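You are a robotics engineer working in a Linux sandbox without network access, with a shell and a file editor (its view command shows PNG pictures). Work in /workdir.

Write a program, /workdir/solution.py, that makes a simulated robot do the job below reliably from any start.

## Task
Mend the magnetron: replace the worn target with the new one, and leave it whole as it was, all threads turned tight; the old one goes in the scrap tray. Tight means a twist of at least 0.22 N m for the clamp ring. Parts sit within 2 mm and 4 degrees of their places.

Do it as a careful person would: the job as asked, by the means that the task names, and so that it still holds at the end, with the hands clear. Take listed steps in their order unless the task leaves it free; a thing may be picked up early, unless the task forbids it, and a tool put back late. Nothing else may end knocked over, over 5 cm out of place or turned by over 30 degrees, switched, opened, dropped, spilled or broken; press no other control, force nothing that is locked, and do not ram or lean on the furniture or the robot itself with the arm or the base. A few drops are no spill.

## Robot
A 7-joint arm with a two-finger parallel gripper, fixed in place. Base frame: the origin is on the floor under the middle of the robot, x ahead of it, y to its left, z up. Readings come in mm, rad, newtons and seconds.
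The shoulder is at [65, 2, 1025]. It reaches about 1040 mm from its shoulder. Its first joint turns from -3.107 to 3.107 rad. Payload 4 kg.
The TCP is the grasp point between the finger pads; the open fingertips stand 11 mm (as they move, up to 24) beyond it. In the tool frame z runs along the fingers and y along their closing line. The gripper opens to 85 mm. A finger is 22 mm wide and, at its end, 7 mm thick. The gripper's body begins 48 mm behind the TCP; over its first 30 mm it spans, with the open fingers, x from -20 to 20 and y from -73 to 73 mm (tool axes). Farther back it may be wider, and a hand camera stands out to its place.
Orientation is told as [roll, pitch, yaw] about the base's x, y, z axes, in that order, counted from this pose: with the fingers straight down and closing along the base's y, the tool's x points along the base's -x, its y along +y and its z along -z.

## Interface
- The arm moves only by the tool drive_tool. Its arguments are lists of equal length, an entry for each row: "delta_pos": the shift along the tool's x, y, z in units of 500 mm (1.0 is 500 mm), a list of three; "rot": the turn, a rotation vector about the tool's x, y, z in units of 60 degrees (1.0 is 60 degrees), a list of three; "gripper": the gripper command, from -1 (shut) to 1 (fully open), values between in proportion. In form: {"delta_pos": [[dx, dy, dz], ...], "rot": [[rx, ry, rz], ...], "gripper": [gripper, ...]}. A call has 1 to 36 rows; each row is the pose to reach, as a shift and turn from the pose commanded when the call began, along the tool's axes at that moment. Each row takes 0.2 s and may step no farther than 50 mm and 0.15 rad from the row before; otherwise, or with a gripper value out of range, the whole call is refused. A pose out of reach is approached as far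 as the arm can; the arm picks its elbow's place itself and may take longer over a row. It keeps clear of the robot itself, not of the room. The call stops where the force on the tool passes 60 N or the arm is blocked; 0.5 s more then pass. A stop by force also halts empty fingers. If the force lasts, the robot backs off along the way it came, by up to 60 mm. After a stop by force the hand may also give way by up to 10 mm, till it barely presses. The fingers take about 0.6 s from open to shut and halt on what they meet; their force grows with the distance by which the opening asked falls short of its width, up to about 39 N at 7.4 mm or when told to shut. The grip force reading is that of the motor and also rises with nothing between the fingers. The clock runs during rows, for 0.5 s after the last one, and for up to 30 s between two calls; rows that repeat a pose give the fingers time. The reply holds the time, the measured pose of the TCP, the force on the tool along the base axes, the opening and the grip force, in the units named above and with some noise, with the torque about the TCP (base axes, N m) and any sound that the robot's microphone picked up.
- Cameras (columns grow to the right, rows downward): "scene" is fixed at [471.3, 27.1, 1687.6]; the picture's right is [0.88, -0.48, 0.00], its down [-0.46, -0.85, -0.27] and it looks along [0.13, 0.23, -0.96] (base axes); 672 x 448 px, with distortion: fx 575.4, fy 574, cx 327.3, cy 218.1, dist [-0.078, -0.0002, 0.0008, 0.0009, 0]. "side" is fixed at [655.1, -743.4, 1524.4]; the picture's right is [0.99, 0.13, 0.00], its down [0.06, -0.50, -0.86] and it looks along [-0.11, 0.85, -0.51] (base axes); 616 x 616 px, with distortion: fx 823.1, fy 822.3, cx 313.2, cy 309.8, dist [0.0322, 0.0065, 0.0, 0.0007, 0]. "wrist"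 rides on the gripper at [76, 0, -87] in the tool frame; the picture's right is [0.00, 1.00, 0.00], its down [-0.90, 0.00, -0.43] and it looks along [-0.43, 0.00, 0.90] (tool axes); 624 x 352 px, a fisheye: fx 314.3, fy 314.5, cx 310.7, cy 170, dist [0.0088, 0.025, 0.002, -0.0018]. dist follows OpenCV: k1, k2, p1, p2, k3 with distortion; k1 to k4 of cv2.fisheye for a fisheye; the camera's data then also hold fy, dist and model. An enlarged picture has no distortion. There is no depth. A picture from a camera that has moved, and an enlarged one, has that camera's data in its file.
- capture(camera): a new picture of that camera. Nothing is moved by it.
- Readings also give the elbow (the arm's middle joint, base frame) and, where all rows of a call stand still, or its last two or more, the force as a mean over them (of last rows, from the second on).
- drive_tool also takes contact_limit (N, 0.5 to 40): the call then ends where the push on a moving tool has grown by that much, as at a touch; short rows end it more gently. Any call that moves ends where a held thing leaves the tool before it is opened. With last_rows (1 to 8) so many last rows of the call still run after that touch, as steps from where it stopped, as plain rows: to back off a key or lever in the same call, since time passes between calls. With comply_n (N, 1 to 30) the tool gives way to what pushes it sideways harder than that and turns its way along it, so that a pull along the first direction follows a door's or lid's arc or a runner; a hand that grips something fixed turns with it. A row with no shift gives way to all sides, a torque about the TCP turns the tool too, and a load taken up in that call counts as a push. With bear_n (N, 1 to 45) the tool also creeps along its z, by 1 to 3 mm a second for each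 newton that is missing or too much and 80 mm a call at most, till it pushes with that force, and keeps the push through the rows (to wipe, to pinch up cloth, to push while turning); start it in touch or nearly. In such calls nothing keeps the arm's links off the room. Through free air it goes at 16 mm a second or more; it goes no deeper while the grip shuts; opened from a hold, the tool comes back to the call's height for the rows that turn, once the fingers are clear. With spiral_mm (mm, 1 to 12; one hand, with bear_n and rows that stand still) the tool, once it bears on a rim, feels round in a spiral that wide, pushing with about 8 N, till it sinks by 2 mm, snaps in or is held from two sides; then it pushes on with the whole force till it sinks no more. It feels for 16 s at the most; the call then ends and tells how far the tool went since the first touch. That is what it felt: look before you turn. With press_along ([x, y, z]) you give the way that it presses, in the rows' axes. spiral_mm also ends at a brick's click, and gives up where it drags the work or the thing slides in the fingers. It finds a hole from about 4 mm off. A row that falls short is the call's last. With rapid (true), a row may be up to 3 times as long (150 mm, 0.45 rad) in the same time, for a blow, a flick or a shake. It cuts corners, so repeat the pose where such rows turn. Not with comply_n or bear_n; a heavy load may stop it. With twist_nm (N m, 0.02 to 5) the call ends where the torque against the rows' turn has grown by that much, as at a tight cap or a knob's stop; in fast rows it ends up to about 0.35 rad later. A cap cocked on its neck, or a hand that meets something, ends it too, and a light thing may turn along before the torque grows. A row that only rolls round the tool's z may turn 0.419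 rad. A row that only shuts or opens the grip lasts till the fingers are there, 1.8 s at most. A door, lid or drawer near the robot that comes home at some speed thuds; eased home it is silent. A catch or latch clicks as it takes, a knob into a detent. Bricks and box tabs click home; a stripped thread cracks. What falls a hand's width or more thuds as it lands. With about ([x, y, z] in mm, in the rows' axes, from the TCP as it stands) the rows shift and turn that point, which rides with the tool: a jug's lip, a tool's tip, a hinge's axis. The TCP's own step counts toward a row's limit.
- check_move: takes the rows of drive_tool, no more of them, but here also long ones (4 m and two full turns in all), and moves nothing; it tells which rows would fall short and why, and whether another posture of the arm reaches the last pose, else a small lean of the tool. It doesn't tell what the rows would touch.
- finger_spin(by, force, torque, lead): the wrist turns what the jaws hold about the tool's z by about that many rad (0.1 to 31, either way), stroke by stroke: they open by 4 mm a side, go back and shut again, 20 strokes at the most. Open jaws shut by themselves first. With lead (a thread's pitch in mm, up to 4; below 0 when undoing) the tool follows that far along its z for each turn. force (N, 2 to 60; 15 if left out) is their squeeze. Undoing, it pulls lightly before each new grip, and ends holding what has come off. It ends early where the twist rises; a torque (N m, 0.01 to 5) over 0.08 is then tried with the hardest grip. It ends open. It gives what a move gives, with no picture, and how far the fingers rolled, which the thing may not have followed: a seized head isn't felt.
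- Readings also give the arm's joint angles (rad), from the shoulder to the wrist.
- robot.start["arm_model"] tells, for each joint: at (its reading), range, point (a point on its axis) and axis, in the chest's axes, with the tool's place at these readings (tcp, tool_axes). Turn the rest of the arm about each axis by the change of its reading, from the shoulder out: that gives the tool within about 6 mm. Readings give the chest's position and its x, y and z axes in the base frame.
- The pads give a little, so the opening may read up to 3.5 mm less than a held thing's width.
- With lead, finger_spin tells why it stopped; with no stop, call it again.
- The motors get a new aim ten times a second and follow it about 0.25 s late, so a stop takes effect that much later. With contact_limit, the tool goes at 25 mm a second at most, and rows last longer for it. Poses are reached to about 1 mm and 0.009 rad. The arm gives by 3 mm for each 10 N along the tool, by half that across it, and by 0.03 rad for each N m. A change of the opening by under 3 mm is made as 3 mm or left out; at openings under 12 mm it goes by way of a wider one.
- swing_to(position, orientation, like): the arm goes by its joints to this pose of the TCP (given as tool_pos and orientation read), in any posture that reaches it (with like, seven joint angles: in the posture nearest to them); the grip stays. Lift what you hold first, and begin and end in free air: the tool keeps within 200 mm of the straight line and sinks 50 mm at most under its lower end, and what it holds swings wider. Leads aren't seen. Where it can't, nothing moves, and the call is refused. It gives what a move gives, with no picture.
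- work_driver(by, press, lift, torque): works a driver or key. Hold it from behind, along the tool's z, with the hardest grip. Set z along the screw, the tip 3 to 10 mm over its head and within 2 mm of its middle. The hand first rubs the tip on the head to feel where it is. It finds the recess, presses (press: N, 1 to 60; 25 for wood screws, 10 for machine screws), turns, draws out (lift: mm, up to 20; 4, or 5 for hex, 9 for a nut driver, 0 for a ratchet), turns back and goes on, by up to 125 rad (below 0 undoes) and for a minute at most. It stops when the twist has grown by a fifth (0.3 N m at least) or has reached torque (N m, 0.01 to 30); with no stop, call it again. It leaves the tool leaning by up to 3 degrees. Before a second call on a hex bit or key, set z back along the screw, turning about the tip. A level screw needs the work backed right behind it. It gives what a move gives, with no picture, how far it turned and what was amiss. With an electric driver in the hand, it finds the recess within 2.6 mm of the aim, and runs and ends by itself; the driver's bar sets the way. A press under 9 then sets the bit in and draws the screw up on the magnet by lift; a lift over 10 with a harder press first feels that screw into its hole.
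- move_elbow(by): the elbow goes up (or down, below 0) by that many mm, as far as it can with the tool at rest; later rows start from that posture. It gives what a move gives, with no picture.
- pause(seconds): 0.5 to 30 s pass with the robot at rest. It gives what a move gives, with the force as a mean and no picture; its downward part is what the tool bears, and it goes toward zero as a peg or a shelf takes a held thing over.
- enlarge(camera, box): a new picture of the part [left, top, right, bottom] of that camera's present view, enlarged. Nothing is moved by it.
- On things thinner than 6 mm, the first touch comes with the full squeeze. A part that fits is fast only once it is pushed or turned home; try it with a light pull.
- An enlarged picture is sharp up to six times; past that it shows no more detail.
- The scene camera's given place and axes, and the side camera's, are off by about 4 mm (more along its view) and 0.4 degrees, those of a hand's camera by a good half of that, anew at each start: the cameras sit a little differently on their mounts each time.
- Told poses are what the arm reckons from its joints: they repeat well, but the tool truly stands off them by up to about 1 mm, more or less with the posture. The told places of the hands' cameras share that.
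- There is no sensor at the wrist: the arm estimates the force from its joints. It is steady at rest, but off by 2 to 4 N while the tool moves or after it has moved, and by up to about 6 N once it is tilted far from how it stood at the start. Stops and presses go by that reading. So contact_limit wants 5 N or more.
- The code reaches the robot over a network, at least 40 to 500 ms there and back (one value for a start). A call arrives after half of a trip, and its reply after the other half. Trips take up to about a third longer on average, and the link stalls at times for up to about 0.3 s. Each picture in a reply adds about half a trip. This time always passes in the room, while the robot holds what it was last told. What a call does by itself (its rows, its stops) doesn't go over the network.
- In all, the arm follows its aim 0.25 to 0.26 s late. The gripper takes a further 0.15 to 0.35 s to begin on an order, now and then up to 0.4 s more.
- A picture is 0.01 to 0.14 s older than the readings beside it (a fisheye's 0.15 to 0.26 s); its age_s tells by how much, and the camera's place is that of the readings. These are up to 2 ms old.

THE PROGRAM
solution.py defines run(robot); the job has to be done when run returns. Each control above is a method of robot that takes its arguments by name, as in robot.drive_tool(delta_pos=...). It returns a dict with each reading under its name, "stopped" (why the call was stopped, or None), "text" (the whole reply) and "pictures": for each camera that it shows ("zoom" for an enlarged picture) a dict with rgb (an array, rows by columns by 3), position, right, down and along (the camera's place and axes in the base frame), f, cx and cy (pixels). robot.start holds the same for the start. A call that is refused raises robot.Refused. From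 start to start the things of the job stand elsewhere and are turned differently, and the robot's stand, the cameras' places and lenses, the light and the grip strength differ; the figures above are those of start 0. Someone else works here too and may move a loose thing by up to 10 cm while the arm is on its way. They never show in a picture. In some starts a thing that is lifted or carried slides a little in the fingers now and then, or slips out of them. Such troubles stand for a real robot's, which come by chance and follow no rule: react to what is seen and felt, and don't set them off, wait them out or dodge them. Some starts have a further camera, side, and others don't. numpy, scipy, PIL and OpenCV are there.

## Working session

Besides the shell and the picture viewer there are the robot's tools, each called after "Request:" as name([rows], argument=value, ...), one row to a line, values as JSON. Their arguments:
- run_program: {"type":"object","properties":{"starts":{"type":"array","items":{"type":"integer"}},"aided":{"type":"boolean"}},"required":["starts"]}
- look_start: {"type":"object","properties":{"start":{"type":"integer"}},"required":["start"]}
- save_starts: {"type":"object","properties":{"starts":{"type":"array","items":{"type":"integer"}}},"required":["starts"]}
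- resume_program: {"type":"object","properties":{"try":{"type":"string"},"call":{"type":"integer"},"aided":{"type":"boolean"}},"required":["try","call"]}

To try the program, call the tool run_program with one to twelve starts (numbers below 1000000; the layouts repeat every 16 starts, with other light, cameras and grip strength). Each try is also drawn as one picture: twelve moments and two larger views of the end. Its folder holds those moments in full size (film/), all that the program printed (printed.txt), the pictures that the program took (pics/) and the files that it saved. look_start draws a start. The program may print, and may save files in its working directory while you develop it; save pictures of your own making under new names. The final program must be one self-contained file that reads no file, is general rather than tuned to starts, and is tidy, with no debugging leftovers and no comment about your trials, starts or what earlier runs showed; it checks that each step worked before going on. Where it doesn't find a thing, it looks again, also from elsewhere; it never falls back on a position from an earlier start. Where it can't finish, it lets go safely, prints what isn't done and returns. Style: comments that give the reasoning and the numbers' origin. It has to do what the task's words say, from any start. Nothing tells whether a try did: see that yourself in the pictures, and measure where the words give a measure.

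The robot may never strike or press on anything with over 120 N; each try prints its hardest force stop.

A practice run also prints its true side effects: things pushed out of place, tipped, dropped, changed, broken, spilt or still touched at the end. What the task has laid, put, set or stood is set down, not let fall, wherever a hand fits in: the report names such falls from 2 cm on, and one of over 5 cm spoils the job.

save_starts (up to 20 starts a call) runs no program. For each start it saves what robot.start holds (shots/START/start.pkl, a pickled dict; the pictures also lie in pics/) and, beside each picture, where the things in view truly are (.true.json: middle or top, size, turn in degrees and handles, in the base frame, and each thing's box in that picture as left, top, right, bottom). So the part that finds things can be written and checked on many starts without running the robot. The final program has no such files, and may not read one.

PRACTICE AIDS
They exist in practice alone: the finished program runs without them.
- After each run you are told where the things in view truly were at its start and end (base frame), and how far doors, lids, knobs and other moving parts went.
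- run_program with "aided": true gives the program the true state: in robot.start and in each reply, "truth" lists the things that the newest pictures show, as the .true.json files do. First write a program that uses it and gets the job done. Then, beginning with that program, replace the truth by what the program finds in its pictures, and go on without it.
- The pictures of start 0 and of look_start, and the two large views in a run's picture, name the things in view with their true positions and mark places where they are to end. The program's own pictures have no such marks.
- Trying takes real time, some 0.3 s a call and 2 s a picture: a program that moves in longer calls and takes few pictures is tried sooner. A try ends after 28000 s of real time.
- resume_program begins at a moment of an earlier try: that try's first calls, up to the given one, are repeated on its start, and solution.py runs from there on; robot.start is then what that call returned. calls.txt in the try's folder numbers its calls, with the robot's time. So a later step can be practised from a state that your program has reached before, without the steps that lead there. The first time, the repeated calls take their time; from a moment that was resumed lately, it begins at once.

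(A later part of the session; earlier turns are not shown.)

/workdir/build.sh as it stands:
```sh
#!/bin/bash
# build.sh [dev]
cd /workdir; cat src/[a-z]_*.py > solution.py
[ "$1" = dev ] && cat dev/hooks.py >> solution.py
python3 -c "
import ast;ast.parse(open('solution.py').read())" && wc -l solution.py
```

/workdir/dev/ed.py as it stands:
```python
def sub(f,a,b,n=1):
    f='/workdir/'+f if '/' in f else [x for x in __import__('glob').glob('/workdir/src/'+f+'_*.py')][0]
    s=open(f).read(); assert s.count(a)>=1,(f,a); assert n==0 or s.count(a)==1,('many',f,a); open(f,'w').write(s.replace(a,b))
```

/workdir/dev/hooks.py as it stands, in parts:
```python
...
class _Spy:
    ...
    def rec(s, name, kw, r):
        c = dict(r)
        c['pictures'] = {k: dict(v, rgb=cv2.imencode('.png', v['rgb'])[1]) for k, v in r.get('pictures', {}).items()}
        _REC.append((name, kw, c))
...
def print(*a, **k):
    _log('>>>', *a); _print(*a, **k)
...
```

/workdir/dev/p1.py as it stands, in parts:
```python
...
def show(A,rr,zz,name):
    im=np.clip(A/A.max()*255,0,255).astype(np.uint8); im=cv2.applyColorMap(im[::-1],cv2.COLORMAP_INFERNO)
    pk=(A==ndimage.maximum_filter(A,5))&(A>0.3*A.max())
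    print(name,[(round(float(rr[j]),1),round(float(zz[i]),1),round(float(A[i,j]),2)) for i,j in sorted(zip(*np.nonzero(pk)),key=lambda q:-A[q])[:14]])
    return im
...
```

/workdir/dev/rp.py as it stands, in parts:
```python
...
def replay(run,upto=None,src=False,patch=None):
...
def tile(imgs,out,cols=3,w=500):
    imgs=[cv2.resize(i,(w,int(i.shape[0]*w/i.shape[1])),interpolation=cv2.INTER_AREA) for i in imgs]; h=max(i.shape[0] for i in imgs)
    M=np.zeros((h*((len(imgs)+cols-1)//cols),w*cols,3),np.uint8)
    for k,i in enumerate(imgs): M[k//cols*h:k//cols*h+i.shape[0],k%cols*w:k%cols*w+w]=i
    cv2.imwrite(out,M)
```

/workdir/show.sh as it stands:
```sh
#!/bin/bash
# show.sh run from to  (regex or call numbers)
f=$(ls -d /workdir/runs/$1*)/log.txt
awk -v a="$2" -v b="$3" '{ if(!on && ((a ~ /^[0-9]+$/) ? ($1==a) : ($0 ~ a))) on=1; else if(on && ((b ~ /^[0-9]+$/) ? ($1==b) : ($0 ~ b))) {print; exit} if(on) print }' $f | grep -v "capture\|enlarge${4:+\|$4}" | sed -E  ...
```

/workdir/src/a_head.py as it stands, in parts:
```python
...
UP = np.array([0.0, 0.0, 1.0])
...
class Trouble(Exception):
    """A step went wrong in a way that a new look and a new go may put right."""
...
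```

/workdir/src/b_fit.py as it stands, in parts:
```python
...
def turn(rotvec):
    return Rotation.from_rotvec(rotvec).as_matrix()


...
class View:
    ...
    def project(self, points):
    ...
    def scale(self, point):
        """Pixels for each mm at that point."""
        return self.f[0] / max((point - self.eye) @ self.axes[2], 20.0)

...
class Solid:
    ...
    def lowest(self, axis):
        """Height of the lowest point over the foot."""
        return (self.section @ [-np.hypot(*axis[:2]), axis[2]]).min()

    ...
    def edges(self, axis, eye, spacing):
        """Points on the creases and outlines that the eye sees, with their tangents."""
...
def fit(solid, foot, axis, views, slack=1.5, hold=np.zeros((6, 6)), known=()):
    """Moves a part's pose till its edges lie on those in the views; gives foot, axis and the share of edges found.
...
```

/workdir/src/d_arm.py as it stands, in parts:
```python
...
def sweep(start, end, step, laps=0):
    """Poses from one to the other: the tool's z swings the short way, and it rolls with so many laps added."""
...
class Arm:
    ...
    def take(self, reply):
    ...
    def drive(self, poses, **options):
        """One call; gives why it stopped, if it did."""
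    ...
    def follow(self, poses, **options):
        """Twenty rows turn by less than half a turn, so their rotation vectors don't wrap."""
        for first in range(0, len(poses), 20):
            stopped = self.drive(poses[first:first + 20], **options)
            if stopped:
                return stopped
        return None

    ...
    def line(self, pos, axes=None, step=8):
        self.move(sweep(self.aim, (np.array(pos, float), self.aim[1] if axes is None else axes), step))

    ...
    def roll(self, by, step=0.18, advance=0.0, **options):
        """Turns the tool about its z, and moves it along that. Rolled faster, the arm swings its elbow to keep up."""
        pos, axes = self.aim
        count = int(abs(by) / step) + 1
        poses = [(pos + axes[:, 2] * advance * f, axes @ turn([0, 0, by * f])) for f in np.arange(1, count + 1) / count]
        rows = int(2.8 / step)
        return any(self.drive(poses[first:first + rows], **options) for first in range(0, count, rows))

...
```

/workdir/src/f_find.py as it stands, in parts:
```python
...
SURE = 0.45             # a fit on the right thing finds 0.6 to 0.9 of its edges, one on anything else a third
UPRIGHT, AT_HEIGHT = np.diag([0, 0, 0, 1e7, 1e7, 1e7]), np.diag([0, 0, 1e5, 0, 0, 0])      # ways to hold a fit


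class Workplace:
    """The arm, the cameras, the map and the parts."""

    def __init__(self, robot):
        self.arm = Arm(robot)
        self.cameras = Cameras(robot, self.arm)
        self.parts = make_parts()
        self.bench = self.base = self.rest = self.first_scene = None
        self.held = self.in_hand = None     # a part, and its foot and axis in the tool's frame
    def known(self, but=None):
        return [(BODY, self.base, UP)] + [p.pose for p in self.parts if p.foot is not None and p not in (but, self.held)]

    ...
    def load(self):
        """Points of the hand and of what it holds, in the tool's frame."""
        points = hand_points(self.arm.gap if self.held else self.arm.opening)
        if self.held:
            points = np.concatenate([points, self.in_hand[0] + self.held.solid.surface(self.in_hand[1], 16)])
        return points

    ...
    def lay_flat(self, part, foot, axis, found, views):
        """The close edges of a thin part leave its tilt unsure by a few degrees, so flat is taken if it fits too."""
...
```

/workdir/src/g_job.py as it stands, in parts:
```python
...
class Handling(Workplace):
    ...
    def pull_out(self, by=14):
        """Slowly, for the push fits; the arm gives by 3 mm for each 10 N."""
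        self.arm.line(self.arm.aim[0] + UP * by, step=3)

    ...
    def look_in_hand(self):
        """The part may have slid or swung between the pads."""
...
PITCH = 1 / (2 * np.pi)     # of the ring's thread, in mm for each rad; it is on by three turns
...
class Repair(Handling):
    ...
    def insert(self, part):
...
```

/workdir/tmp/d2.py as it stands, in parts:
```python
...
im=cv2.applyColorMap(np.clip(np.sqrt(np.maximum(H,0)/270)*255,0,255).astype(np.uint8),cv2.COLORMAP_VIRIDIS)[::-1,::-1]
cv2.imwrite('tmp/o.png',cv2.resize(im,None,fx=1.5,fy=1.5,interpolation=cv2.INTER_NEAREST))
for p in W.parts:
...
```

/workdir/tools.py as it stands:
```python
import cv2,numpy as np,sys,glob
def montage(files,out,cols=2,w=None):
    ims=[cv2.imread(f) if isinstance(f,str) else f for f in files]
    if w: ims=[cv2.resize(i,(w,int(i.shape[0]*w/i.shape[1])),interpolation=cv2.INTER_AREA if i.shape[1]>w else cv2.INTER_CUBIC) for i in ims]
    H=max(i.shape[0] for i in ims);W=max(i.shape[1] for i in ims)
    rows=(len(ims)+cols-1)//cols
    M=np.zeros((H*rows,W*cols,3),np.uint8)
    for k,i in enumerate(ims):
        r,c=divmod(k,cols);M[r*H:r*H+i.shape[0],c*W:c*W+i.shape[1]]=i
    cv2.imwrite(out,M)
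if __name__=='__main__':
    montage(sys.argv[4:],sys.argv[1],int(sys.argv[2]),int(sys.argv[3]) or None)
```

Request:
run_program(starts=[1], aided=true)

```text
start 1: the program ran to its end; ended at 649 s after 421 calls; force stops 0; side effects: none; picture: runs/019_start1/film.png
truly, at the start (base frame, mm): new target middle [430.0, 504.0, 747.0], turned -11.0 degrees; shield middle [523.0, 340.0, 808.0], turned -45.0 degrees; dust cover middle [523.0, 340.0, 842.0], turned -45.0 degrees; scrap tray top [693.0, 269.0, 744.0], turned -45.0 degrees; scrap tray middle [693.0, 269.0, 750.0], turned -45.0 degrees
truly, at the end (base frame, mm): new target middle [523.0, 340.0, 817.0], turned -29.0 degrees; clamp ring middle [523.0, 340.0, 815.0], turned -42.0 degrees; shield middle [523.0, 340.0, 808.0], turned -42.0 degrees; dust cover middle [449.0, 241.0, 752.0], turned -60.0 degrees; worn target middle [693.0, 269.0, 751.0], turned -76.0 degrees; scrap tray top [693.0, 269.0, 744.0], turned -45.0 degrees; scrap tray middle [693.0, 269.0, 750.0], turned -45.0 degrees; magnetron leaflet middle [713.0, 595.0, 873.0], turned -41.0 degrees; white specimen carton inner wall middle [224.0, 561.0, 741.0], turned to 0.0 degrees (shut 90.0, open 0.0); white specimen carton wall top middle [205.0, 580.0, 741.0], turned to 0.0 degrees (shut 90.0, open 0.0)
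truly, parts that move: white specimen carton inner wall turns from 90 (shut) to 0 (open) degrees: 0 at the start, 0 to 0 on the way, 0 at the end; white specimen carton wall top turns from 90 (shut) to 0 (open) degrees: 0 at the start, 0 to 0 on the way, 0 at the end; white specimen carton right front ear turns from 90 (shut) to 0 (open) degrees: -0 at the start, -0 to -0 on the way, -0 at the end; white specimen carton front wall turns from 90 (shut) to 0 (open) degrees: -0 at the start, -0 to -0 on the way, -0 at the end; white specimen carton left front ear turns from 90 (shut) to 0 (open) degrees: -0 at the start, -0 to -0 on the way, -0 at the end; white specimen carton right side turns from 90 (shut) to 0 (open) degrees: -0 at the start, -0 to -0 on the way, -0 at the end; white specimen carton left side turns from 90 (shut) to 0 (open) degrees: -0 at the start, -0 to -0 on the way, -0 at the end
done: find the magnetron
done: find the new target
done: take the dust cover off
done: take the shield off
done: unscrew the clamp ring
done: put the worn target in the scrap tray
done: fit the new target
clamp ring: tight after 3.1 turns, at 0.76 N m
done: screw the clamp ring tight
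shield: the arm didn't get there (None)
I have to stop, as the arm didn't get there (None). Not done: press the shield on; press the dust cover on
```

```bash
cd /workdir; grep -E "##|>>>|REFUSED|heard" runs/019_start1/log.txt | sed -E 's/\{.wrist.*tray \(array/ tray/' | cut -c1-170 | head -70
```

```text
  ## SURVEY [522.87 339.34 739.76] [-1.21  0.39  2.4 ] [ 0.57 -2.92 -0.01] [ 0.3  -8.98 -0.  ]  tray([690.89, 269.21, 746.71]), np.float64(2.356194490192345)) {'name': 's
>>> done: find the magnetron
  ## SIGHT new target [[646.8899987946996, 277.2067960476802], [426.88999879469964, 507.2067960476802], [704.8899987946996, 221.2067960476802], [748.8899987946996, 257.20
  ## PIN new target False 0.4s
  ## PIN new target False 0.5s
  ## PIN new target True 0.5s [429.85 503.56 741.72] err [-0.15 -0.44  1.72] tilt 0.0 true 0
>>> done: find the new target
  ## PIN dust cover True 0.1s [522.86 339.91 830.07] err [-0.14 -0.09  0.07] tilt 0.0 true 0
  ## PIN dust cover True 0.1s [523.16 339.63 830.05] err [ 0.16 -0.37  0.05] tilt 0.0 true 0
79 t114 pick>pull_out>line 6 [523.3, 339.3, 879.0] [0.0, -0.0, -1.31] F [0.0, 2.5, -1.7] Tz -0.13 g 19.7 j3 -0.5 j7 0.9 e1312 heard: pop
  ## HAND dust cover 0.1s [ 0.36 -0.57 34.62] [-0.    0.01 -1.  ] err [ 0.07 -0.25 -0.22] tilt 0.5 true 0
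  ## PIN dust cover True 0.1s [448.85 240.74 739.76] err [-0.15 -0.26 -0.24] tilt 0.0 true 0
>>> done: take the dust cover off
  ## PIN shield True 0.2s [522.71 339.71 780.37] err [-0.29 -0.29 -0.13] tilt 0.0 true 0
  ## PIN shield True 0.1s [522.8  340.18 780.86] err [-0.2   0.18  0.36] tilt 0.0 true 0
116 t163 pick>pull_out>line 6 [522.6, 338.7, 841.0] [-0.0, 0.01, -1.05] F [-0.2, 1.4, -2.3] Tz -0.17 g 56.9 j3 -0.4 j7 1.3 e1305 heard: pop
  ## HAND shield 0.1s [-0.2   0.22 46.89] [ 0.01  0.   -1.  ] err [ 0.5  -0.33 -0.09] tilt 0.4 true 0
  ## PIN shield True 0.2s [409.21 397.37 739.76] err [ 0.21 -0.63  0.26] tilt 0.0 true 0
>>> done: take the shield off
  ## PIN clamp ring True 0.2s [522.77 339.07 804.37] err [-0.23 -0.93  0.77] tilt 0.0 true 0
  ## HAND clamp ring 0.1s [ 0.77 -0.65 25.33] [ 0.02  0.   -1.  ] err [-0.13  0.22  0.17] tilt 1.2 true 0
  ## PIN clamp ring True 0.2s [584.97 227.78 740.24] err [-0.03 -0.17  0.64] tilt 0.2 true 0
>>> done: unscrew the clamp ring
  ## PIN worn target True 0.1s [523.5  339.37 809.82] err [ 0.5  -0.63 -0.18] tilt 0.0 true 0
  ## PIN worn target True 0.1s [523.27 339.88 809.59] err [ 0.27 -0.12 -0.41] tilt 0.0 true 0
  ## HAND worn target 0.1s [-0.16 -0.44 30.42] [ 0.01  0.   -1.  ] err [ 0.16 -0.2  -0.62] tilt 0.8 true 0
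  ## PIN worn target True 0.1s [692.51 269.17 745.15] err [-0.49  0.17  1.15] tilt 0.0 true 0
>>> done: put the worn target in the scrap tray
  ## PIN new target True 0.1s [429.24 503.27 740.85] err [-0.27 -0.7   0.83] tilt 4.0 true 0
  ## PIN new target True 0.0s [430.   503.55 739.76] err [ 0.   -0.45 -0.24] tilt 0.0 true 0
  ## HAND new target 0.1s [ 0.14  0.73 30.08] [ 0.08 -0.   -1.  ] err [ 0.35 -0.23 -0.51] tilt 0.9 true 0
  ## PIN new target True 0.1s [522.56 339.11 810.31] err [-0.44 -0.89  0.31] tilt 0.0 true 0
>>> done: fit the new target
  ## PIN clamp ring True 0.2s [584.91 227.82 740.72] err [-0.1  -0.14  1.12] tilt 0.2 true 0
  ## PIN clamp ring True 0.1s [584.67 228.06 740.72] err [-0.34  0.11  1.12] tilt 0.2 true 0
  ## HAND clamp ring 0.1s [ 0.5   0.07 25.07] [-0.01  0.01 -1.  ] err [-0.04 -0.14  0.43] tilt 0.5 true 0
  ## PIN clamp ring True 0.2s [523.   339.38 807.26] err [-0.   -0.62  0.66] tilt 0.0 true 0
>>> clamp ring: tight after 3.1 turns, at 0.76 N m
  ## PIN clamp ring True 0.2s [522.87 339.23 803.69] err [-0.13 -0.77  0.09] tilt 0.0 true 0
>>> done: screw the clamp ring tight
  ## PIN shield True 0.2s [409.31 397.53 739.76] err [ 0.31 -0.47  0.26] tilt 0.0 true 0
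  ## PIN shield True 0.1s [409.09 397.61 739.76] err [ 0.09 -0.39  0.26] tilt 0.0 true 0
  ## HAND shield 0.1s [-0.5  -0.03 46.41] [ 0.01 -0.01 -1.  ] err [-0.68 -0.25  0.09] tilt 0.3 true 1
  ## PIN shield True 0.2s [523.35 339.37 781.06] err [ 0.35 -0.63 -0.44] tilt 0.0 true 0
419 t646 refit>press>bear 10 20 [523.0, 339.6, 857.5] [0.0, 0.0, -2.51] F [-7.0, -4.0, 19.6] Tz -0.14 g 38.9 j3 -0.0 j7 -0.0 e1320 heard: snap
>>> shield: the arm didn't get there (None)
>>> I have to stop, as the arm didn't get there (None). Not done: press the shield on; press the dust cover on
```

```bash
cd /workdir; ./show.sh 019 380 999 "  fit " | tail -42
```

```text
381 examine>hover>travel 20 [408.9, 395.6, 894.9] [2.85] F [0.1, 1.3, -0.3] Tz -0.05 g 85.2 j-1.0 e1359
382 examine>hover>travel 4 [408.5, 395.9, 894.5] [2.44] F [-1.3, 1.8, 0.6] Tz -0.27 g 85.2 j-1.4 e1357
  ## PIN shield True 0.2s [409.31 397.53 739.76] err [ 0.31 -0.47  0.26] tilt 0.0 true 0
385 pick>reach_round>travel 3 [408.5, 396.0, 825.7] [2.57] F [-1.0, 0.7, 0.6] Tz -0.05 g 85.2 j-1.2 e1332
386 pick>reach_round>fingers 1 [408.4, 396.2, 825.9] [2.58] F [-1.0, 0.6, 0.9] Tz -0.05 g 70.3 j-1.2 e1332
387 pick>reach_round>line 2 [408.4, 396.2, 825.9] [2.58] F [-1.0, 0.6, 1.0] Tz -0.04 g 70.3 j-1.2 e1332
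388 reach_round>lower>feel 1 10 [408.3, 395.8, 822.4] [2.57] F [0.0, 2.5, 0.6] Tz 0.1 g 70.3 j-1.2 e1330
389 reach_round>settle>line 2 [408.5, 396.0, 822.7] [2.58] F [-0.1, 2.5, 0.6] Tz 0.09 g 70.3 j-1.2 e1330
390 reach_round>settle>line 2 [409.5, 397.3, 823.1] [2.56] F [0.4, 1.9, -0.8] Tz 0.07 g 70.3 j-1.3 e1330
  ## PIN shield True 0.1s [409.09 397.61 739.76] err [ 0.09 -0.39  0.26] tilt 0.0 true 0
392 reach_round>lower>feel 8 10 [409.2, 397.2, 787.6] [2.56] F [0.8, 0.7, 0.1] Tz -0.09 g 70.3 j-1.2 e1313
393 reach_round>settle>line 2 [408.8, 397.0, 786.0] [2.56] F [0.7, 2.5, 0.8] Tz -0.08 g 70.3 j-1.2 e1312
394 reach_round>settle>line 2 [409.1, 397.3, 786.8] [2.56] F [0.1, 2.1, -0.6] Tz -0.07 g 70.3 j-1.2 e1313
395 take_hold>grip>fingers 1 [409.2, 397.4, 787.0] [2.56] F [-0.2, 1.5, -0.8] Tz 0.01 g 56.9 j-1.2 e1314
396 pick>pull_out>line 6 [409.7, 397.1, 800.9] [2.56] F [0.7, 1.3, -2.1] Tz -0.19 g 56.9 j-1.2 e1321
397 insert>carry>travel 13 [409.5, 397.2, 883.3] [2.56] F [-0.4, 0.1, -2.1] Tz 0.06 g 56.9 j-1.3 e1353
398 insert>carry>travel 8 [523.4, 338.5, 882.0] [2.62] F [0.9, 3.0, -1.9] Tz -0.18 g 56.9 j-1.0 e1326
  ## HAND shield 0.1s [-0.5  -0.03 46.41] [ 0.01 -0.01 -1.  ] err [-0.68 -0.25  0.09] tilt 0.3 true 1
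400 insert>settle>line 2 [523.0, 338.7, 882.9] [-0.01, 0.01, 2.62] F [1.3, 1.8, -1.6] Tz -0.13 g 56.9 j-1.0 e1328
401 refit>insert>feel 20 7 [522.9, 338.7, 828.1] [-0.01, 0.01, 2.62] F [0.6, 1.0, -0.6] Tz -0.14 g 56.9 j-1.0 e1308 stopped in row 20: TOUCH
402 refit>insert>feel 4 7 [523.1, 339.0, 828.0] [-0.01, 0.0, 2.62] F [0.6, 1.2, 1.1] Tz -0.12 g 56.9 j-1.0 e1308 stopped in row 4: TOUCH
403 insert>let_go>fingers 1 [523.1, 338.9, 827.9] [-0.01, 0.0, 2.62] F [0.8, 1.3, 0.9] Tz -0.13 g 70.3 j-1.0 e1308
404 insert>let_go>line 10 [523.0, 338.6, 898.3] [-0.01, 0.01, 2.62] F [0.9, 1.5, -0.3] Tz -0.1 g 70.3 j-1.0 e1333
405 examine>hover>fingers 1 [522.9, 338.6, 898.0] [-0.01, 0.01, 2.62] F [0.9, 1.5, -0.4] Tz -0.13 g 85.2 j-1.0 e1333
406 examine>hover>travel 4 [522.8, 339.5, 894.9] [2.2] F [0.8, 1.3, 0.5] Tz -0.28 g 85.2 j-1.4 e1328
409 examine>hover>travel 20 [522.9, 339.3, 894.6] [-1.34] F [-0.6, -0.5, 1.1] Tz -0.04 g 85.2 j1.0 e1326
410 examine>hover>travel 4 [522.9, 338.9, 894.5] [-0.93] F [0.0, 0.0, -0.2] Tz -0.1 g 85.2 j1.4 e1322
  ## PIN shield True 0.2s [523.35 339.37 781.06] err [ 0.35 -0.63 -0.44] tilt 0.0 true 0
413 straddle>hover>travel 13 [522.5, 338.7, 894.9] [-2.51] F [-0.2, 1.4, 1.0] Tz -0.19 g 85.2 j-0.0 e1333
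414 press>straddle>fingers 1 [522.4, 338.9, 895.0] [-2.51] F [-0.2, 1.4, 1.1] Tz -0.16 g 37.9 j-0.0 e1333
415 straddle>lower>feel 6 10 [522.8, 338.9, 866.6] [-2.51] F [-0.1, 2.0, 1.4] Tz -0.16 g 37.9 j-0.0 e1323
416 straddle>settle>line 2 [522.6, 338.9, 864.4] [-2.51] F [0.6, 2.9, 0.6] Tz -0.17 g 37.9 j-0.0 e1323
417 refit>press>feel 4 7 [523.3, 339.5, 858.9] [-2.51] F [-1.3, 1.3, 0.9] Tz -0.06 g 37.9 j-0.0 e1320 stopped in row 4: TOUCH
418 refit>press>feel 4 7 [523.1, 339.4, 858.9] [-2.51] F [-1.6, 0.3, 1.4] Tz -0.08 g 37.9 j-0.0 e1320 stopped in row 4: TOUCH
419 refit>press>bear 10 20 [523.0, 339.6, 857.5] [-2.51] F [-7.0, -4.0, 19.6] Tz -0.14 g 38.9 j-0.0 e1320 heard: snap
420 refit>press>line 4 [522.7, 339.1, 864.3] [-2.51] F [0.6, 0.4, 0.2] Tz -0.27 g 37.9 j-0.0 e1323
>>> shield: the arm didn't get there (None)
421 recover>line 5 [523.1, 339.3, 894.8] [-2.51] F [-0.3, 0.0, 0.3] Tz -0.04 g 37.9 j-0.0 e1332
>>> I have to stop, as the arm didn't get there (None). Not done: press the shield on; press the dust cover on
```

```bash
cd /workdir && python3 -c "
import pickle
R=pickle.load(open('runs/019_start1/rec.pkl','rb'))
print(R[419][2]['text']); print(R[418][2]['text'].split('elbow')[1]); print(R[419][2].keys())
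"; W=150 ./show.sh 019 "PIN clamp ring True 0.2s .523.   339.38" "done: screw" "  fit " | grep -v "examine" | sed -E 's/ F \[[-0-9.]+, [-0-9.]+, / Fz[/; s/refit>//; s/tighten>//' | tail -32
```

```text
clock: 646.1
tool_pos: [523.0, 339.6, 857.5]
orientation: [0.003, 0.004, -2.506]
force: [-7.0, -4.0, 19.6]
mean force: [-5.78, -2.84, 16.98]
torque: [-0.2, 0.05, -0.14]
finger_gap: 38.9
finger_force: 3.8
joint angles: [0.627, 0.792, -0.01, 1.288, 0.012, 1.058, -0.003]
elbow: [306.1, 170.9, 1319.9]
joints allow a turn about the tool's z of: [3.665, -3.665]
chest position: [-0.4, -0.3, 1024.6]
chest axes: [[1.0, 0.0, 0.0005], [0.0, 1.0, 0.0003], [-0.0005, -0.0003, 1.0]]
heard: snap
: [306.1, 170.9, 1319.9]
joints allow a turn about the tool's z of: [3.665, -3.665]
chest position: [0.1, -0.0, 1024.6]
chest axes: [[1.0, 0.0, 0.0], [0.0, 1.0, 0.0], [0.0, 0.0, 1.0]]
stopped in row 4: the force on the tool changed by as much as was asked; the commanded pose now lies on the row's line, as far along as the tool got
dict_keys(['stopped', 'text', 'clock', 'tool_pos', 'orientation', 'force', 'mean force', 'torque', 'finger_gap', 'finger_force', 'joint angles', 'elbow', "joints allow a turn about the tool's z of", 'chest position', 'chest axes', 'heard', 'truth', 'pictures'])
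341 roll 15 [523.4, 340.1, 830.9] [-1.98] Fz[0.1] Tz 0.09 g 61.7 j0.4 e1308
342 roll 9 [522.6, 339.9, 831.1] [-0.41] Fz[0.5] Tz 0.07 g 61.7 j1.8 e1288
343 grip>fingers 1 [522.5, 339.4, 831.4] [-0.41] Fz[-0.1] Tz 0.12 g 48.0 j1.8 e1288
344 line 2 [522.5, 339.4, 831.4] [-0.41] Fz[3.1] Tz 0.11 g 48.0 j1.8 e1288
345 roll 11 0.38 [523.3, 339.6, 831.2] [-1.81] Fz[3.9] Tz 0.04 g 48.0 j0.6 e1306
346 roll 11 0.38 [523.8, 339.0, 830.8] [3.07] Fz[5.0] Tz -0.19 g 48.0 j-0.6 e1309
347 roll 11 0.38 [523.4, 338.5, 830.6] [1.67] Fz[3.6] Tz -0.1 g 48.0 j-1.8 e1296
348 line 2 [523.4, 338.5, 830.6] [1.67] Fz[0.9] Tz -0.14 g 48.0 j-1.8 e1296
349 fingers 1 [523.4, 339.9, 830.2] [1.68] Fz[1.1] Tz -0.16 g 61.2 j-1.8 e1295
350 roll 15 [523.4, 339.8, 830.3] [-1.98] Fz[0.4] Tz 0.05 g 61.2 j0.4 e1307
351 roll 9 [523.1, 339.6, 830.7] [-0.4] Fz[-0.4] Tz -0.08 g 61.2 j1.8 e1289
352 grip>fingers 1 [523.0, 339.0, 830.9] [-0.4] Fz[1.3] Tz -0.12 g 48.0 j1.8 e1289
353 line 2 [523.0, 339.0, 830.9] [-0.4] Fz[2.5] Tz -0.07 g 48.0 j1.8 e1289
354 roll 11 0.38 [523.3, 339.1, 830.6] [-1.81] Fz[4.3] Tz -0.12 g 48.0 j0.6 e1307
355 roll 11 0.38 [523.2, 339.0, 830.2] [3.07] Fz[4.0] Tz -0.11 g 48.0 j-0.6 e1310
356 roll 11 0.38 [523.2, 338.9, 829.9] [1.68] Fz[4.3] Tz -0.1 g 48.0 j-1.8 e1297
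357 line 2 [523.2, 339.0, 829.9] [1.68] Fz[1.0] Tz -0.09 g 48.0 j-1.8 e1297
358 fingers 1 [522.7, 339.6, 829.8] [1.68] Fz[-0.6] Tz -0.17 g 61.7 j-1.8 e1297
359 roll 15 [523.0, 339.6, 829.9] [-1.98] Fz[0.8] Tz -0.01 g 61.7 j0.4 e1307
360 roll 9 [522.2, 339.8, 830.1] [-0.4] Fz[-0.1] Tz -0.1 g 61.2 j1.8 e1289
361 grip>fingers 1 [523.3, 339.0, 829.9] [-0.4] Fz[-1.1] Tz -0.11 g 48.0 j1.8 e1287
362 line 2 [523.2, 339.0, 829.9] [-0.4] Fz[4.0] Tz -0.15 g 48.0 j1.8 e1288
363 roll 11 0.38 [523.2, 338.9, 829.6] [-1.8] Fz[2.7] Tz -0.07 g 48.0 j0.6 e1306
364 roll 11 0.38 [524.0, 339.0, 829.2] [-2.78] Fz[1.0] Tz -0.88 g 46.8 j-0.2 e1310 stopped in row 10: the torque grew by the a
365 roll 1 [524.0, 339.0, 829.2] [-2.78] Fz[0.8] Tz 0.29 g 46.8 j-0.3 e1310
366 roll 1 [524.1, 339.0, 829.2] [-2.81] Fz[-0.6] Tz 0.59 g 46.8 j-0.3 e1310
367 roll 1 [524.1, 339.0, 829.2] [-2.84] Fz[0.9] Tz 0.66 g 46.8 j-0.3 e1310
>>> clamp ring: tight after 3.1 turns, at 0.76 N m
368 fingers 1 [524.1, 339.0, 829.2] [-2.87] Fz[1.6] Tz -0.12 g 61.2 j-0.3 e1310
369 line 6 [524.3, 339.6, 864.1] [-2.87] Fz[-1.5] Tz -0.16 g 61.2 j-0.3 e1323
  ## PIN clamp ring True 0.2s [522.87 339.23 803.69] err [-0.13 -0.77  0.09] tilt 0.0 true 0
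>>> done: screw the clamp ring tight
```

```bash
cd /workdir
cat > tmp/d1.py <<'E'
import sys; sys.path.insert(0,'dev')
from rp import *
ims=[]
def patch(g):
    old=g['Workplace'].lay_flat; fit=g['fit']; UP=g['UP']
    def lf(s,part,foot,axis,found,views):
        if part.name=='new target' and found>0.45 and axis[2]>0.9:
            at=foot.copy(); at[2]=s.base[2] if foot[2]<760 else s.base[2]+70
            r=fit(part.solid,at,UP,views,0.9,g['UPRIGHT']+g['AT_HEIGHT']); r2=fit(part.solid,r[0],UP,views,0.5,g['UPRIGHT']); r3=fit(part.solid,r[0],UP,views,0.5)
            print(len(views),'free',foot,axis,round(found,2),'| flat',r[0],round(r[2],2),'| z free',r2[0],round(r2[2],2),'| all',r3[0],r3[1],round(r3[2],2))
            for v in views:
                k=3; u=v.project(r[0]+7*UP).astype(int); h=int(24*v.scale(part.middle)); im=cv2.resize((255*(v.rgb[:,:,::-1]/255.)**0.6).astype(np.uint8),None,fx=k,fy=k,interpolation=cv2.INTER_CUBIC)
                p,t=part.solid.edges(UP,v.eye-r[0],4)
                for q in v.project(r[0]+p): cv2.circle(im,tuple(((q+.5)*k-.5).round().astype(int).tolist()),2,(0,255,0),-1)
                ims.append(im[max(0,u[1]-h)*k:(u[1]+h)*k,max(0,u[0]-h)*k:(u[0]+h)*k])
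        return old(s,part,foot,axis,found,views)
    g['Workplace'].lay_flat=lf
g=replay('runs/019_start1',src=True,patch=patch,upto=330)
print(len(ims)); tile(ims[-7:-1],'tmp/o.png',3,440)
E
python3 tmp/d1.py
```

```text
2 free [429.34 503.68 741.93] [ 0.06 -0.01  1.  ] 0.53 | flat [429.38 503.81 739.76] 0.41 | z free [429.85 503.56 741.71] 0.54 | all [430.21 503.09 741.76] [-0.04  0.05  1.  ] 0.54
0Traceback (most recent call last):
  File "/workdir/tmp/d1.py", line 19, in <module>
    print(len(ims)); tile(ims[-7:-1],'tmp/o.png',3,440)
                     ~~~~^^^^^^^^^^^^^^^^^^^^^^^^^^^^^^
  File "/workdir/dev/rp.py", line 46, in tile
    imgs=[cv2.resize(i,(w,int(i.shape[0]*w/i.shape[1])),interpolation=cv2.INTER_AREA) for i in imgs]; h=max(i.shape[0] for i in imgs)
                                                                                                        ~~~^^^^^^^^^^^^^^^^^^^^^^^^^^
ValueError: max() iterable argument is empty
```

View /workdir/tmp/o.png

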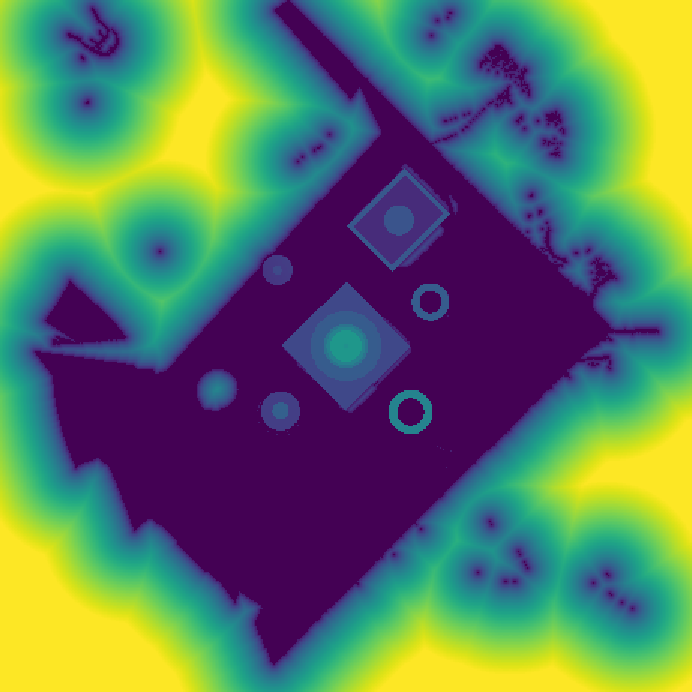

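```bash
cd /workdir && rm tmp/o.png; sed -i 's/v.scale(part.middle)/v.scale(r[0])/' tmp/d1.py && python3 tmp/d1.py
```

```text
2 free [429.34 503.68 741.93] [ 0.06 -0.01  1.  ] 0.53 | flat [429.38 503.81 739.76] 0.41 | z free [429.85 503.56 741.71] 0.54 | all [430.21 503.09 741.76] [-0.04  0.05  1.  ] 0.54
2 free [429.46 503.76 741.94] [ 0.05 -0.02  1.  ] 0.53 | flat [429.38 503.81 739.76] 0.41 | z free [429.85 503.56 741.72] 0.54 | all [430.21 503.06 741.76] [-0.04  0.05  1.  ] 0.54
2 free [429.31 503.61 741.94] [ 0.06 -0.    1.  ] 0.54 | flat [429.39 503.82 739.76] 0.41 | z free [429.85 503.55 741.72] 0.53 | all [430.21 503.09 741.75] [-0.04  0.05  1.  ] 0.54
2 free [429.51 503.84 741.95] [ 0.04 -0.03  1.  ] 0.53 | flat [429.39 503.82 739.76] 0.41 | z free [429.85 503.56 741.71] 0.54 | all [430.22 503.12 741.76] [-0.04  0.05  1.  ] 0.54
2 free [429.33 503.64 741.95] [ 0.06 -0.01  1.  ] 0.53 | flat [429.39 503.81 739.76] 0.41 | z free [429.85 503.55 741.72] 0.54 | all [430.2  503.08 741.74] [-0.04  0.05  1.  ] 0.54
2 free [429.24 503.27 740.85] [0.07 0.   1.  ] 0.55 | flat [429.65 503.47 739.76] 0.38 | z free [429.78 503.24 740.81] 0.54 | all [429.79 503.52 740.87] [ 0.   -0.03  1.  ] 0.55
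1 free [429.13 503.48 740.85] [0.07 0.   1.  ] 0.59 | flat [429.99 503.54 739.76] 0.81 | z free [429.84 503.54 740.09] 0.83 | all [430.26 503.45 739.68] [-0.02  0.01  1.  ] 0.86
2 free [522.61 339.   810.31] [-0.01  0.01  1.  ] 0.6 | flat [522.43 339.11 809.76] 0.5 | z free [522.55 339.1  810.31] 0.59 | all [522.61 339.   810.3 ] [-0.    0.01  1.  ] 0.6
end
15
```

View /workdir/tmp/o.png

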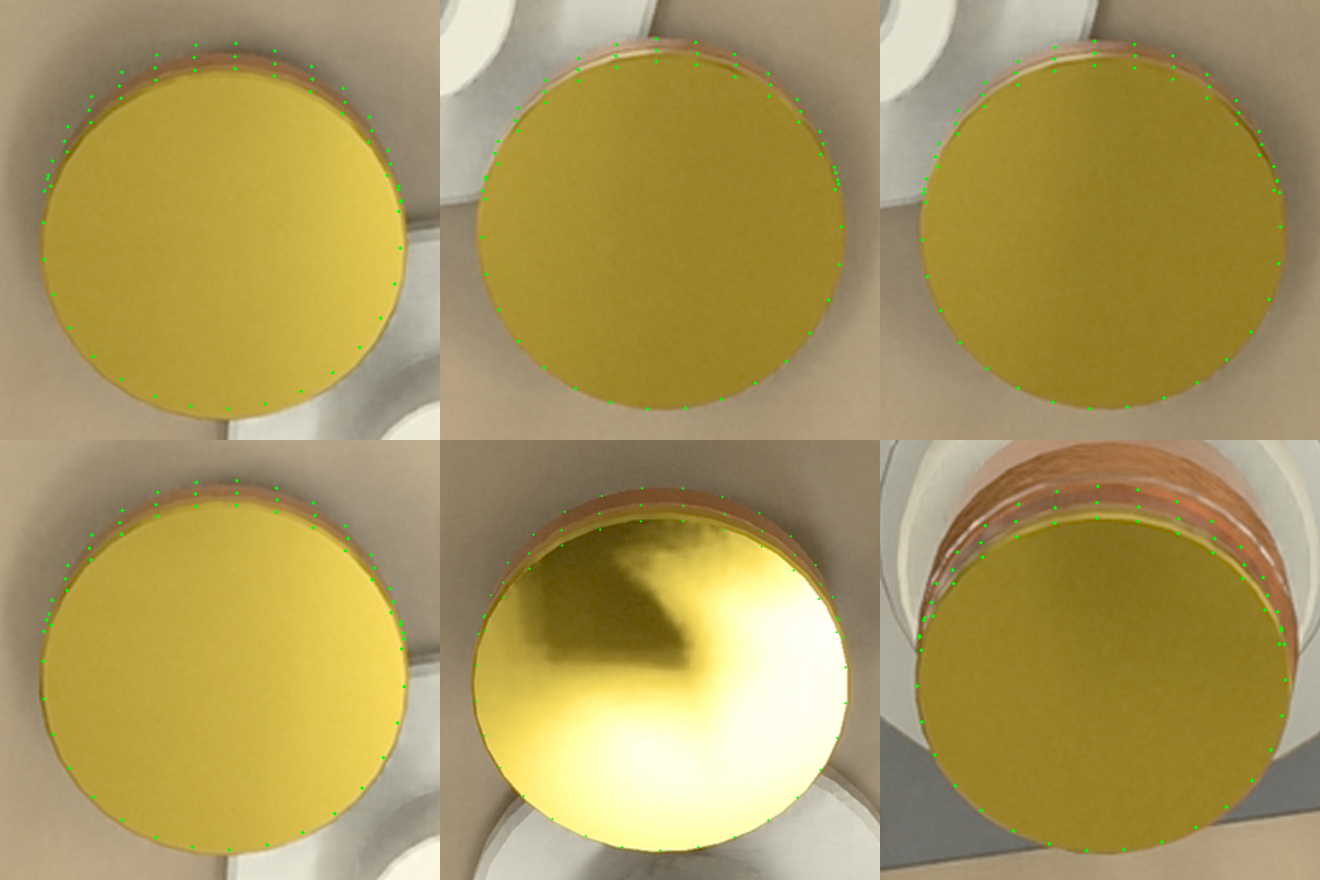

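```bash
cd /workdir && cat > tmp/d1.py <<'E'
import sys; sys.path.insert(0,'dev')
from rp import *
for run,upto in (('runs/019_start1',420),):
  def patch(g):
    fit=g['fit']; UP=g['UP']
    oldv=g['Cameras'].from_hand
    def fh(s,p):
        v=oldv(s,p); v.j=s.arm.joints; v.n=s.robot.n; v.age=p.get('age_s'); v.o=s.arm.readings['orientation']; return v
    g['Cameras'].from_hand=fh
    old=g['Workplace'].pin_down
    def pin(s,part,guesses,views,*a,**k):
        o=old(s,part,guesses,views,*a,**k)
        if o and len(views)==2:
            at=part.foot.copy(); zs=np.array([0,4,part.seat,part.seat+3*(part.name=='clamp ring')])+s.base[2]; at[2]=zs[abs(zs-at[2]).argmin()]
            out=[]
            for v in views:
                r=fit(part.solid,at,UP,[v],1.5,g['UPRIGHT']+g['AT_HEIGHT'],s.known(part)); d=r[0]-at
                out.append(f"#{v.n} right {d@v.axes[0]:5.2f} down {d@v.axes[1]:5.2f} f{r[2]:.2f} j3 {v.j[2]:5.2f} j7 {v.j[6]:5.2f}")
            print(f'{part.name:12s} z{at[2]-s.base[2]:3.0f}',' | '.join(out))
        return o
    g['Workplace'].pin_down=pin
  g=replay(run,src=True,patch=patch,upto=upto)
E
python3 tmp/d1.py
```

```text
new target   z  0 #54 right  0.04 down  0.72 f0.45 j3 -0.57 j7  1.31 | #58 right  0.06 down  0.49 f0.55 j3  0.12 j7 -1.52
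dust cover   z 90 #61 right -0.08 down  0.16 f0.71 j3  0.19 j7 -1.48 | #65 right -0.10 down  0.17 f0.63 j3 -0.59 j7  1.26
dust cover   z  0 #91 right  0.10 down  0.08 f0.96 j3 -0.23 j7  1.45 | #96 right  0.10 down  0.08 f0.95 j3  0.44 j7 -1.32
shield       z 40 #99 right -0.14 down -0.02 f0.58 j3  0.40 j7 -1.36 | #103 right -0.06 down  0.11 f0.59 j3 -0.39 j7  1.37
shield       z  0 #128 right  0.25 down -0.16 f0.54 j3 -0.48 j7  1.30 | #132 right  0.10 down -0.07 f0.54 j3  0.31 j7 -1.40
clamp ring   z 64 #135 right  0.06 down  0.21 f0.65 j3  0.38 j7 -1.37 | #139 right  0.49 down -0.06 f0.52 j3 -0.41 j7  1.35
clamp ring   z  0 #201 right -0.01 down  0.05 f0.63 j3 -0.41 j7  1.35 | #205 right -0.04 down  0.18 f0.67 j3  0.35 j7 -1.39
worn target  z 70 #208 right  0.05 down  0.02 f0.83 j3  0.30 j7 -1.42 | #212 right  0.07 down  0.01 f0.82 j3 -0.47 j7  1.32
worn target  z  4 #238 right  0.08 down  0.45 f0.81 j3 -0.34 j7  1.48 | #242 right  0.10 down  0.44 f0.80 j3  0.12 j7 -1.53
new target   z  0 #245 right -0.20 down -0.12 f0.58 j3 -0.00 j7 -1.58 | #250 right  0.43 down  0.76 f0.52 j3 -0.19 j7  1.49
new target   z 70 #275 right  0.13 down  0.24 f0.63 j3 -0.14 j7  1.50 | #280 right  0.11 down  0.23 f0.57 j3  0.33 j7 -1.40
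clamp ring   z  0 #283 right  0.01 down  0.31 f0.68 j3  0.38 j7 -1.36 | #287 right  0.09 down  0.21 f0.64 j3 -0.40 j7  1.37
clamp ring   z 67 #312 right  0.16 down  0.03 f0.56 j3 -0.46 j7  1.34 | #316 right -0.04 down  0.13 f0.60 j3  0.31 j7 -1.41
clamp ring   z 64 #372 right  0.03 down -0.14 f0.63 j3  0.35 j7 -1.37 | #376 right  0.12 down -0.32 f0.58 j3 -0.43 j7  1.36
shield       z  0 #379 right  0.01 down  0.13 f0.53 j3 -0.47 j7  1.32 | #383 right  0.02 down  0.12 f0.54 j3  0.32 j7 -1.38
shield       z 40 #407 right  0.00 down  0.20 f0.61 j3  0.38 j7 -1.38 | #411 right -0.03 down  0.15 f0.60 j3 -0.41 j7  1.36
end
```

```bash
cd /workdir && python3 - <<'E'
import sys; sys.path.insert(0,'dev')
from ed import sub
sub('f','''            at, hold = foot + (axis - flat) * part.solid.height / 2, UPRIGHT
            if abs(at[2] + part.solid.lowest(flat) - self.base[2]) < 2:
                at[2], hold = self.base[2] - part.solid.lowest(flat), UPRIGHT + AT_HEIGHT
            result = fit(part.solid, at, flat, views, 0.9, hold, self.known(part))
''','''            at = foot + (axis - flat) * part.solid.height / 2
            result = fit(part.solid, at, flat, views, 0.9, UPRIGHT + hold, self.known(part))
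''')
sub('f',"def lay_flat(self, part, foot, axis, found, views):","def lay_flat(self, part, foot, axis, found, views, hold):")
sub('f',"self.lay_flat(part, *result, views)","self.lay_flat(part, *result, views, hold)")
sub('d','''        self.readings, self.aim = reply, poses[-1]
        if reply["stopped"] or "bear_n" in options:
            self.aim = self.pos, self.axes
        return self.take(reply)
''','''        self.readings, self.aim = reply, poses[-1]
        if "on the row's line" in reply["text"]:
            got, asked = (np.concatenate([p - pos, 100 * Rotation.from_matrix(r @ axes.T).as_rotvec()])
                          for p, r in ((self.pos, self.axes), self.aim))
            got = asked * (got @ asked) / (asked @ asked + 1e-9)
            self.aim = pos + got[:3], turn(got[3:] / 100) @ axes
        elif reply["stopped"]:
            self.aim = self.pos, self.axes
        return self.take(reply)
''')
sub('d','''        stopped = self.follow(poses + poses[-1:])
        if stopped or np.linalg.norm(self.pos - poses[-1][0]) > 6:
            raise Trouble(f"the arm didn't get there ({stopped})")
''','''        stopped = self.follow(poses + poses[-1:])
        miss = np.linalg.norm(self.pos - poses[-1][0])
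        if miss > 2.5 and abs(self.force[2]) < 6:       # more than friction explains: the aim is out of step
            self.aim = self.pos, self.aim[1]
        if stopped or miss > 8:
            raise Trouble(f"the arm didn't get there ({stopped or 'it fell short'})")
''')
sub('d','''    gap = property(''','''    force = property(lambda self: np.array(self.readings["force"], float))
    gap = property(''')
sub('d','''        """Pushes straight down with that force."""
        self.drive([self.aim] * rows, bear_n=force, press_along=(self.aim[1].T @ -UP).tolist(), **options)
''','''        """Pushes straight down with that force, and eases off again. The arm has given by 0.3 to 0.7 mm a newton."""
        self.drive([self.aim] * rows, bear_n=force, press_along=(self.aim[1].T @ -UP).tolist(), **options)
        height = self.pos[2]
        for _ in range(12):
            if self.force[2] < 2.5 or self.pos[2] > height + 1.5:
                break
            self.strain(np.clip(0.35 * self.force[2], 1.5, 9))
        self.aim = self.pos, self.aim[1]

    def strain(self, up):
        """Moves the aim up, or down, though the tool may be held where it is; gives by how much it stays behind."""
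        self.follow(sweep(self.aim, (self.aim[0] + UP * up, self.aim[1]), 3))
        return self.aim[0][2] - self.pos[2]
''')
sub('g','''    def pull_out(self, by=14):
        """Slowly, for the push fits; the arm gives by 3 mm for each 10 N."""
        self.arm.line(self.arm.aim[0] + UP * by, step=3)
''','''    def pull_out(self):
        """Slowly, for the push fits. They take up to 40 N, under which the arm gives by up to 28 mm."""
        if all(self.arm.strain(up) > 3 for up in (14, 9, 9, 9)):
            self.arm.strain(-41)
            self.held = None
            raise Trouble("it doesn't come off")
''')
sub('g',"            arm.line(arm.aim[0] + UP * 3.5)\n","            arm.strain(3.5)\n")
sub('g',"            arm.line(arm.aim[0] - UP * 3.5)\n","            arm.strain(-3.5)\n")
sub('g',"            arm.line(arm.aim[0] - UP * 2)       # about 5 N, so that the thread takes\n","            arm.strain(-2)      # about 4 N, so that the thread takes\n")
sub('g',"            arm.line(arm.aim[0] + UP * 2)\n","            arm.strain(2)\n")
sub('g',"                stopped = arm.roll(by, 0.13, by * PITCH, twist_nm=0.38)\n","""                # A stop comes a quarter of a second late, so the last part of the three turns goes slowly.
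                stopped = arm.roll(by, 0.13 if turned + stroke + by < 5.6 * np.pi else 0.05, by * PITCH, twist_nm=0.35)
""")
sub('d',"rows = int(2.8 / step)","rows = min(int(2.8 / step), 36)")
sub('g','''        arm.line(arm.aim[0] + UP * 20)
        return True''','''        arm.line(arm.aim[0] + UP * 20)
        return "snap" in arm.heard''')
sub('g','''        arm.heard = ""
        if not arm.feel''','''        if not arm.feel''')
sub('g','''        self.look_in_hand()
        foot, axis = self.in_hand
''','''        self.look_in_hand()
        arm.heard = ""
        foot, axis = self.in_hand
''')
E
./build.sh dev; cat > sum.sh <<'E'
#!/bin/bash
# sum.sh run : condensed report
for d in /workdir/runs/$1*; do echo "== $(basename $d)"; grep -E ">>>|REFUSED|thud|crack|spiral" $d/log.txt | grep -v ">>> done" | sed -E 's/\[-?0\.0, -?0\.0, /[/; s/ F \[.* e[0-9]+ / /' | cut -c1-${W:-170} | uniq -c | head -${N:-12}; grep -c ">>> done" $d/log.txt; done
E
chmod +x sum.sh
```

```text
1630 solution.py
```

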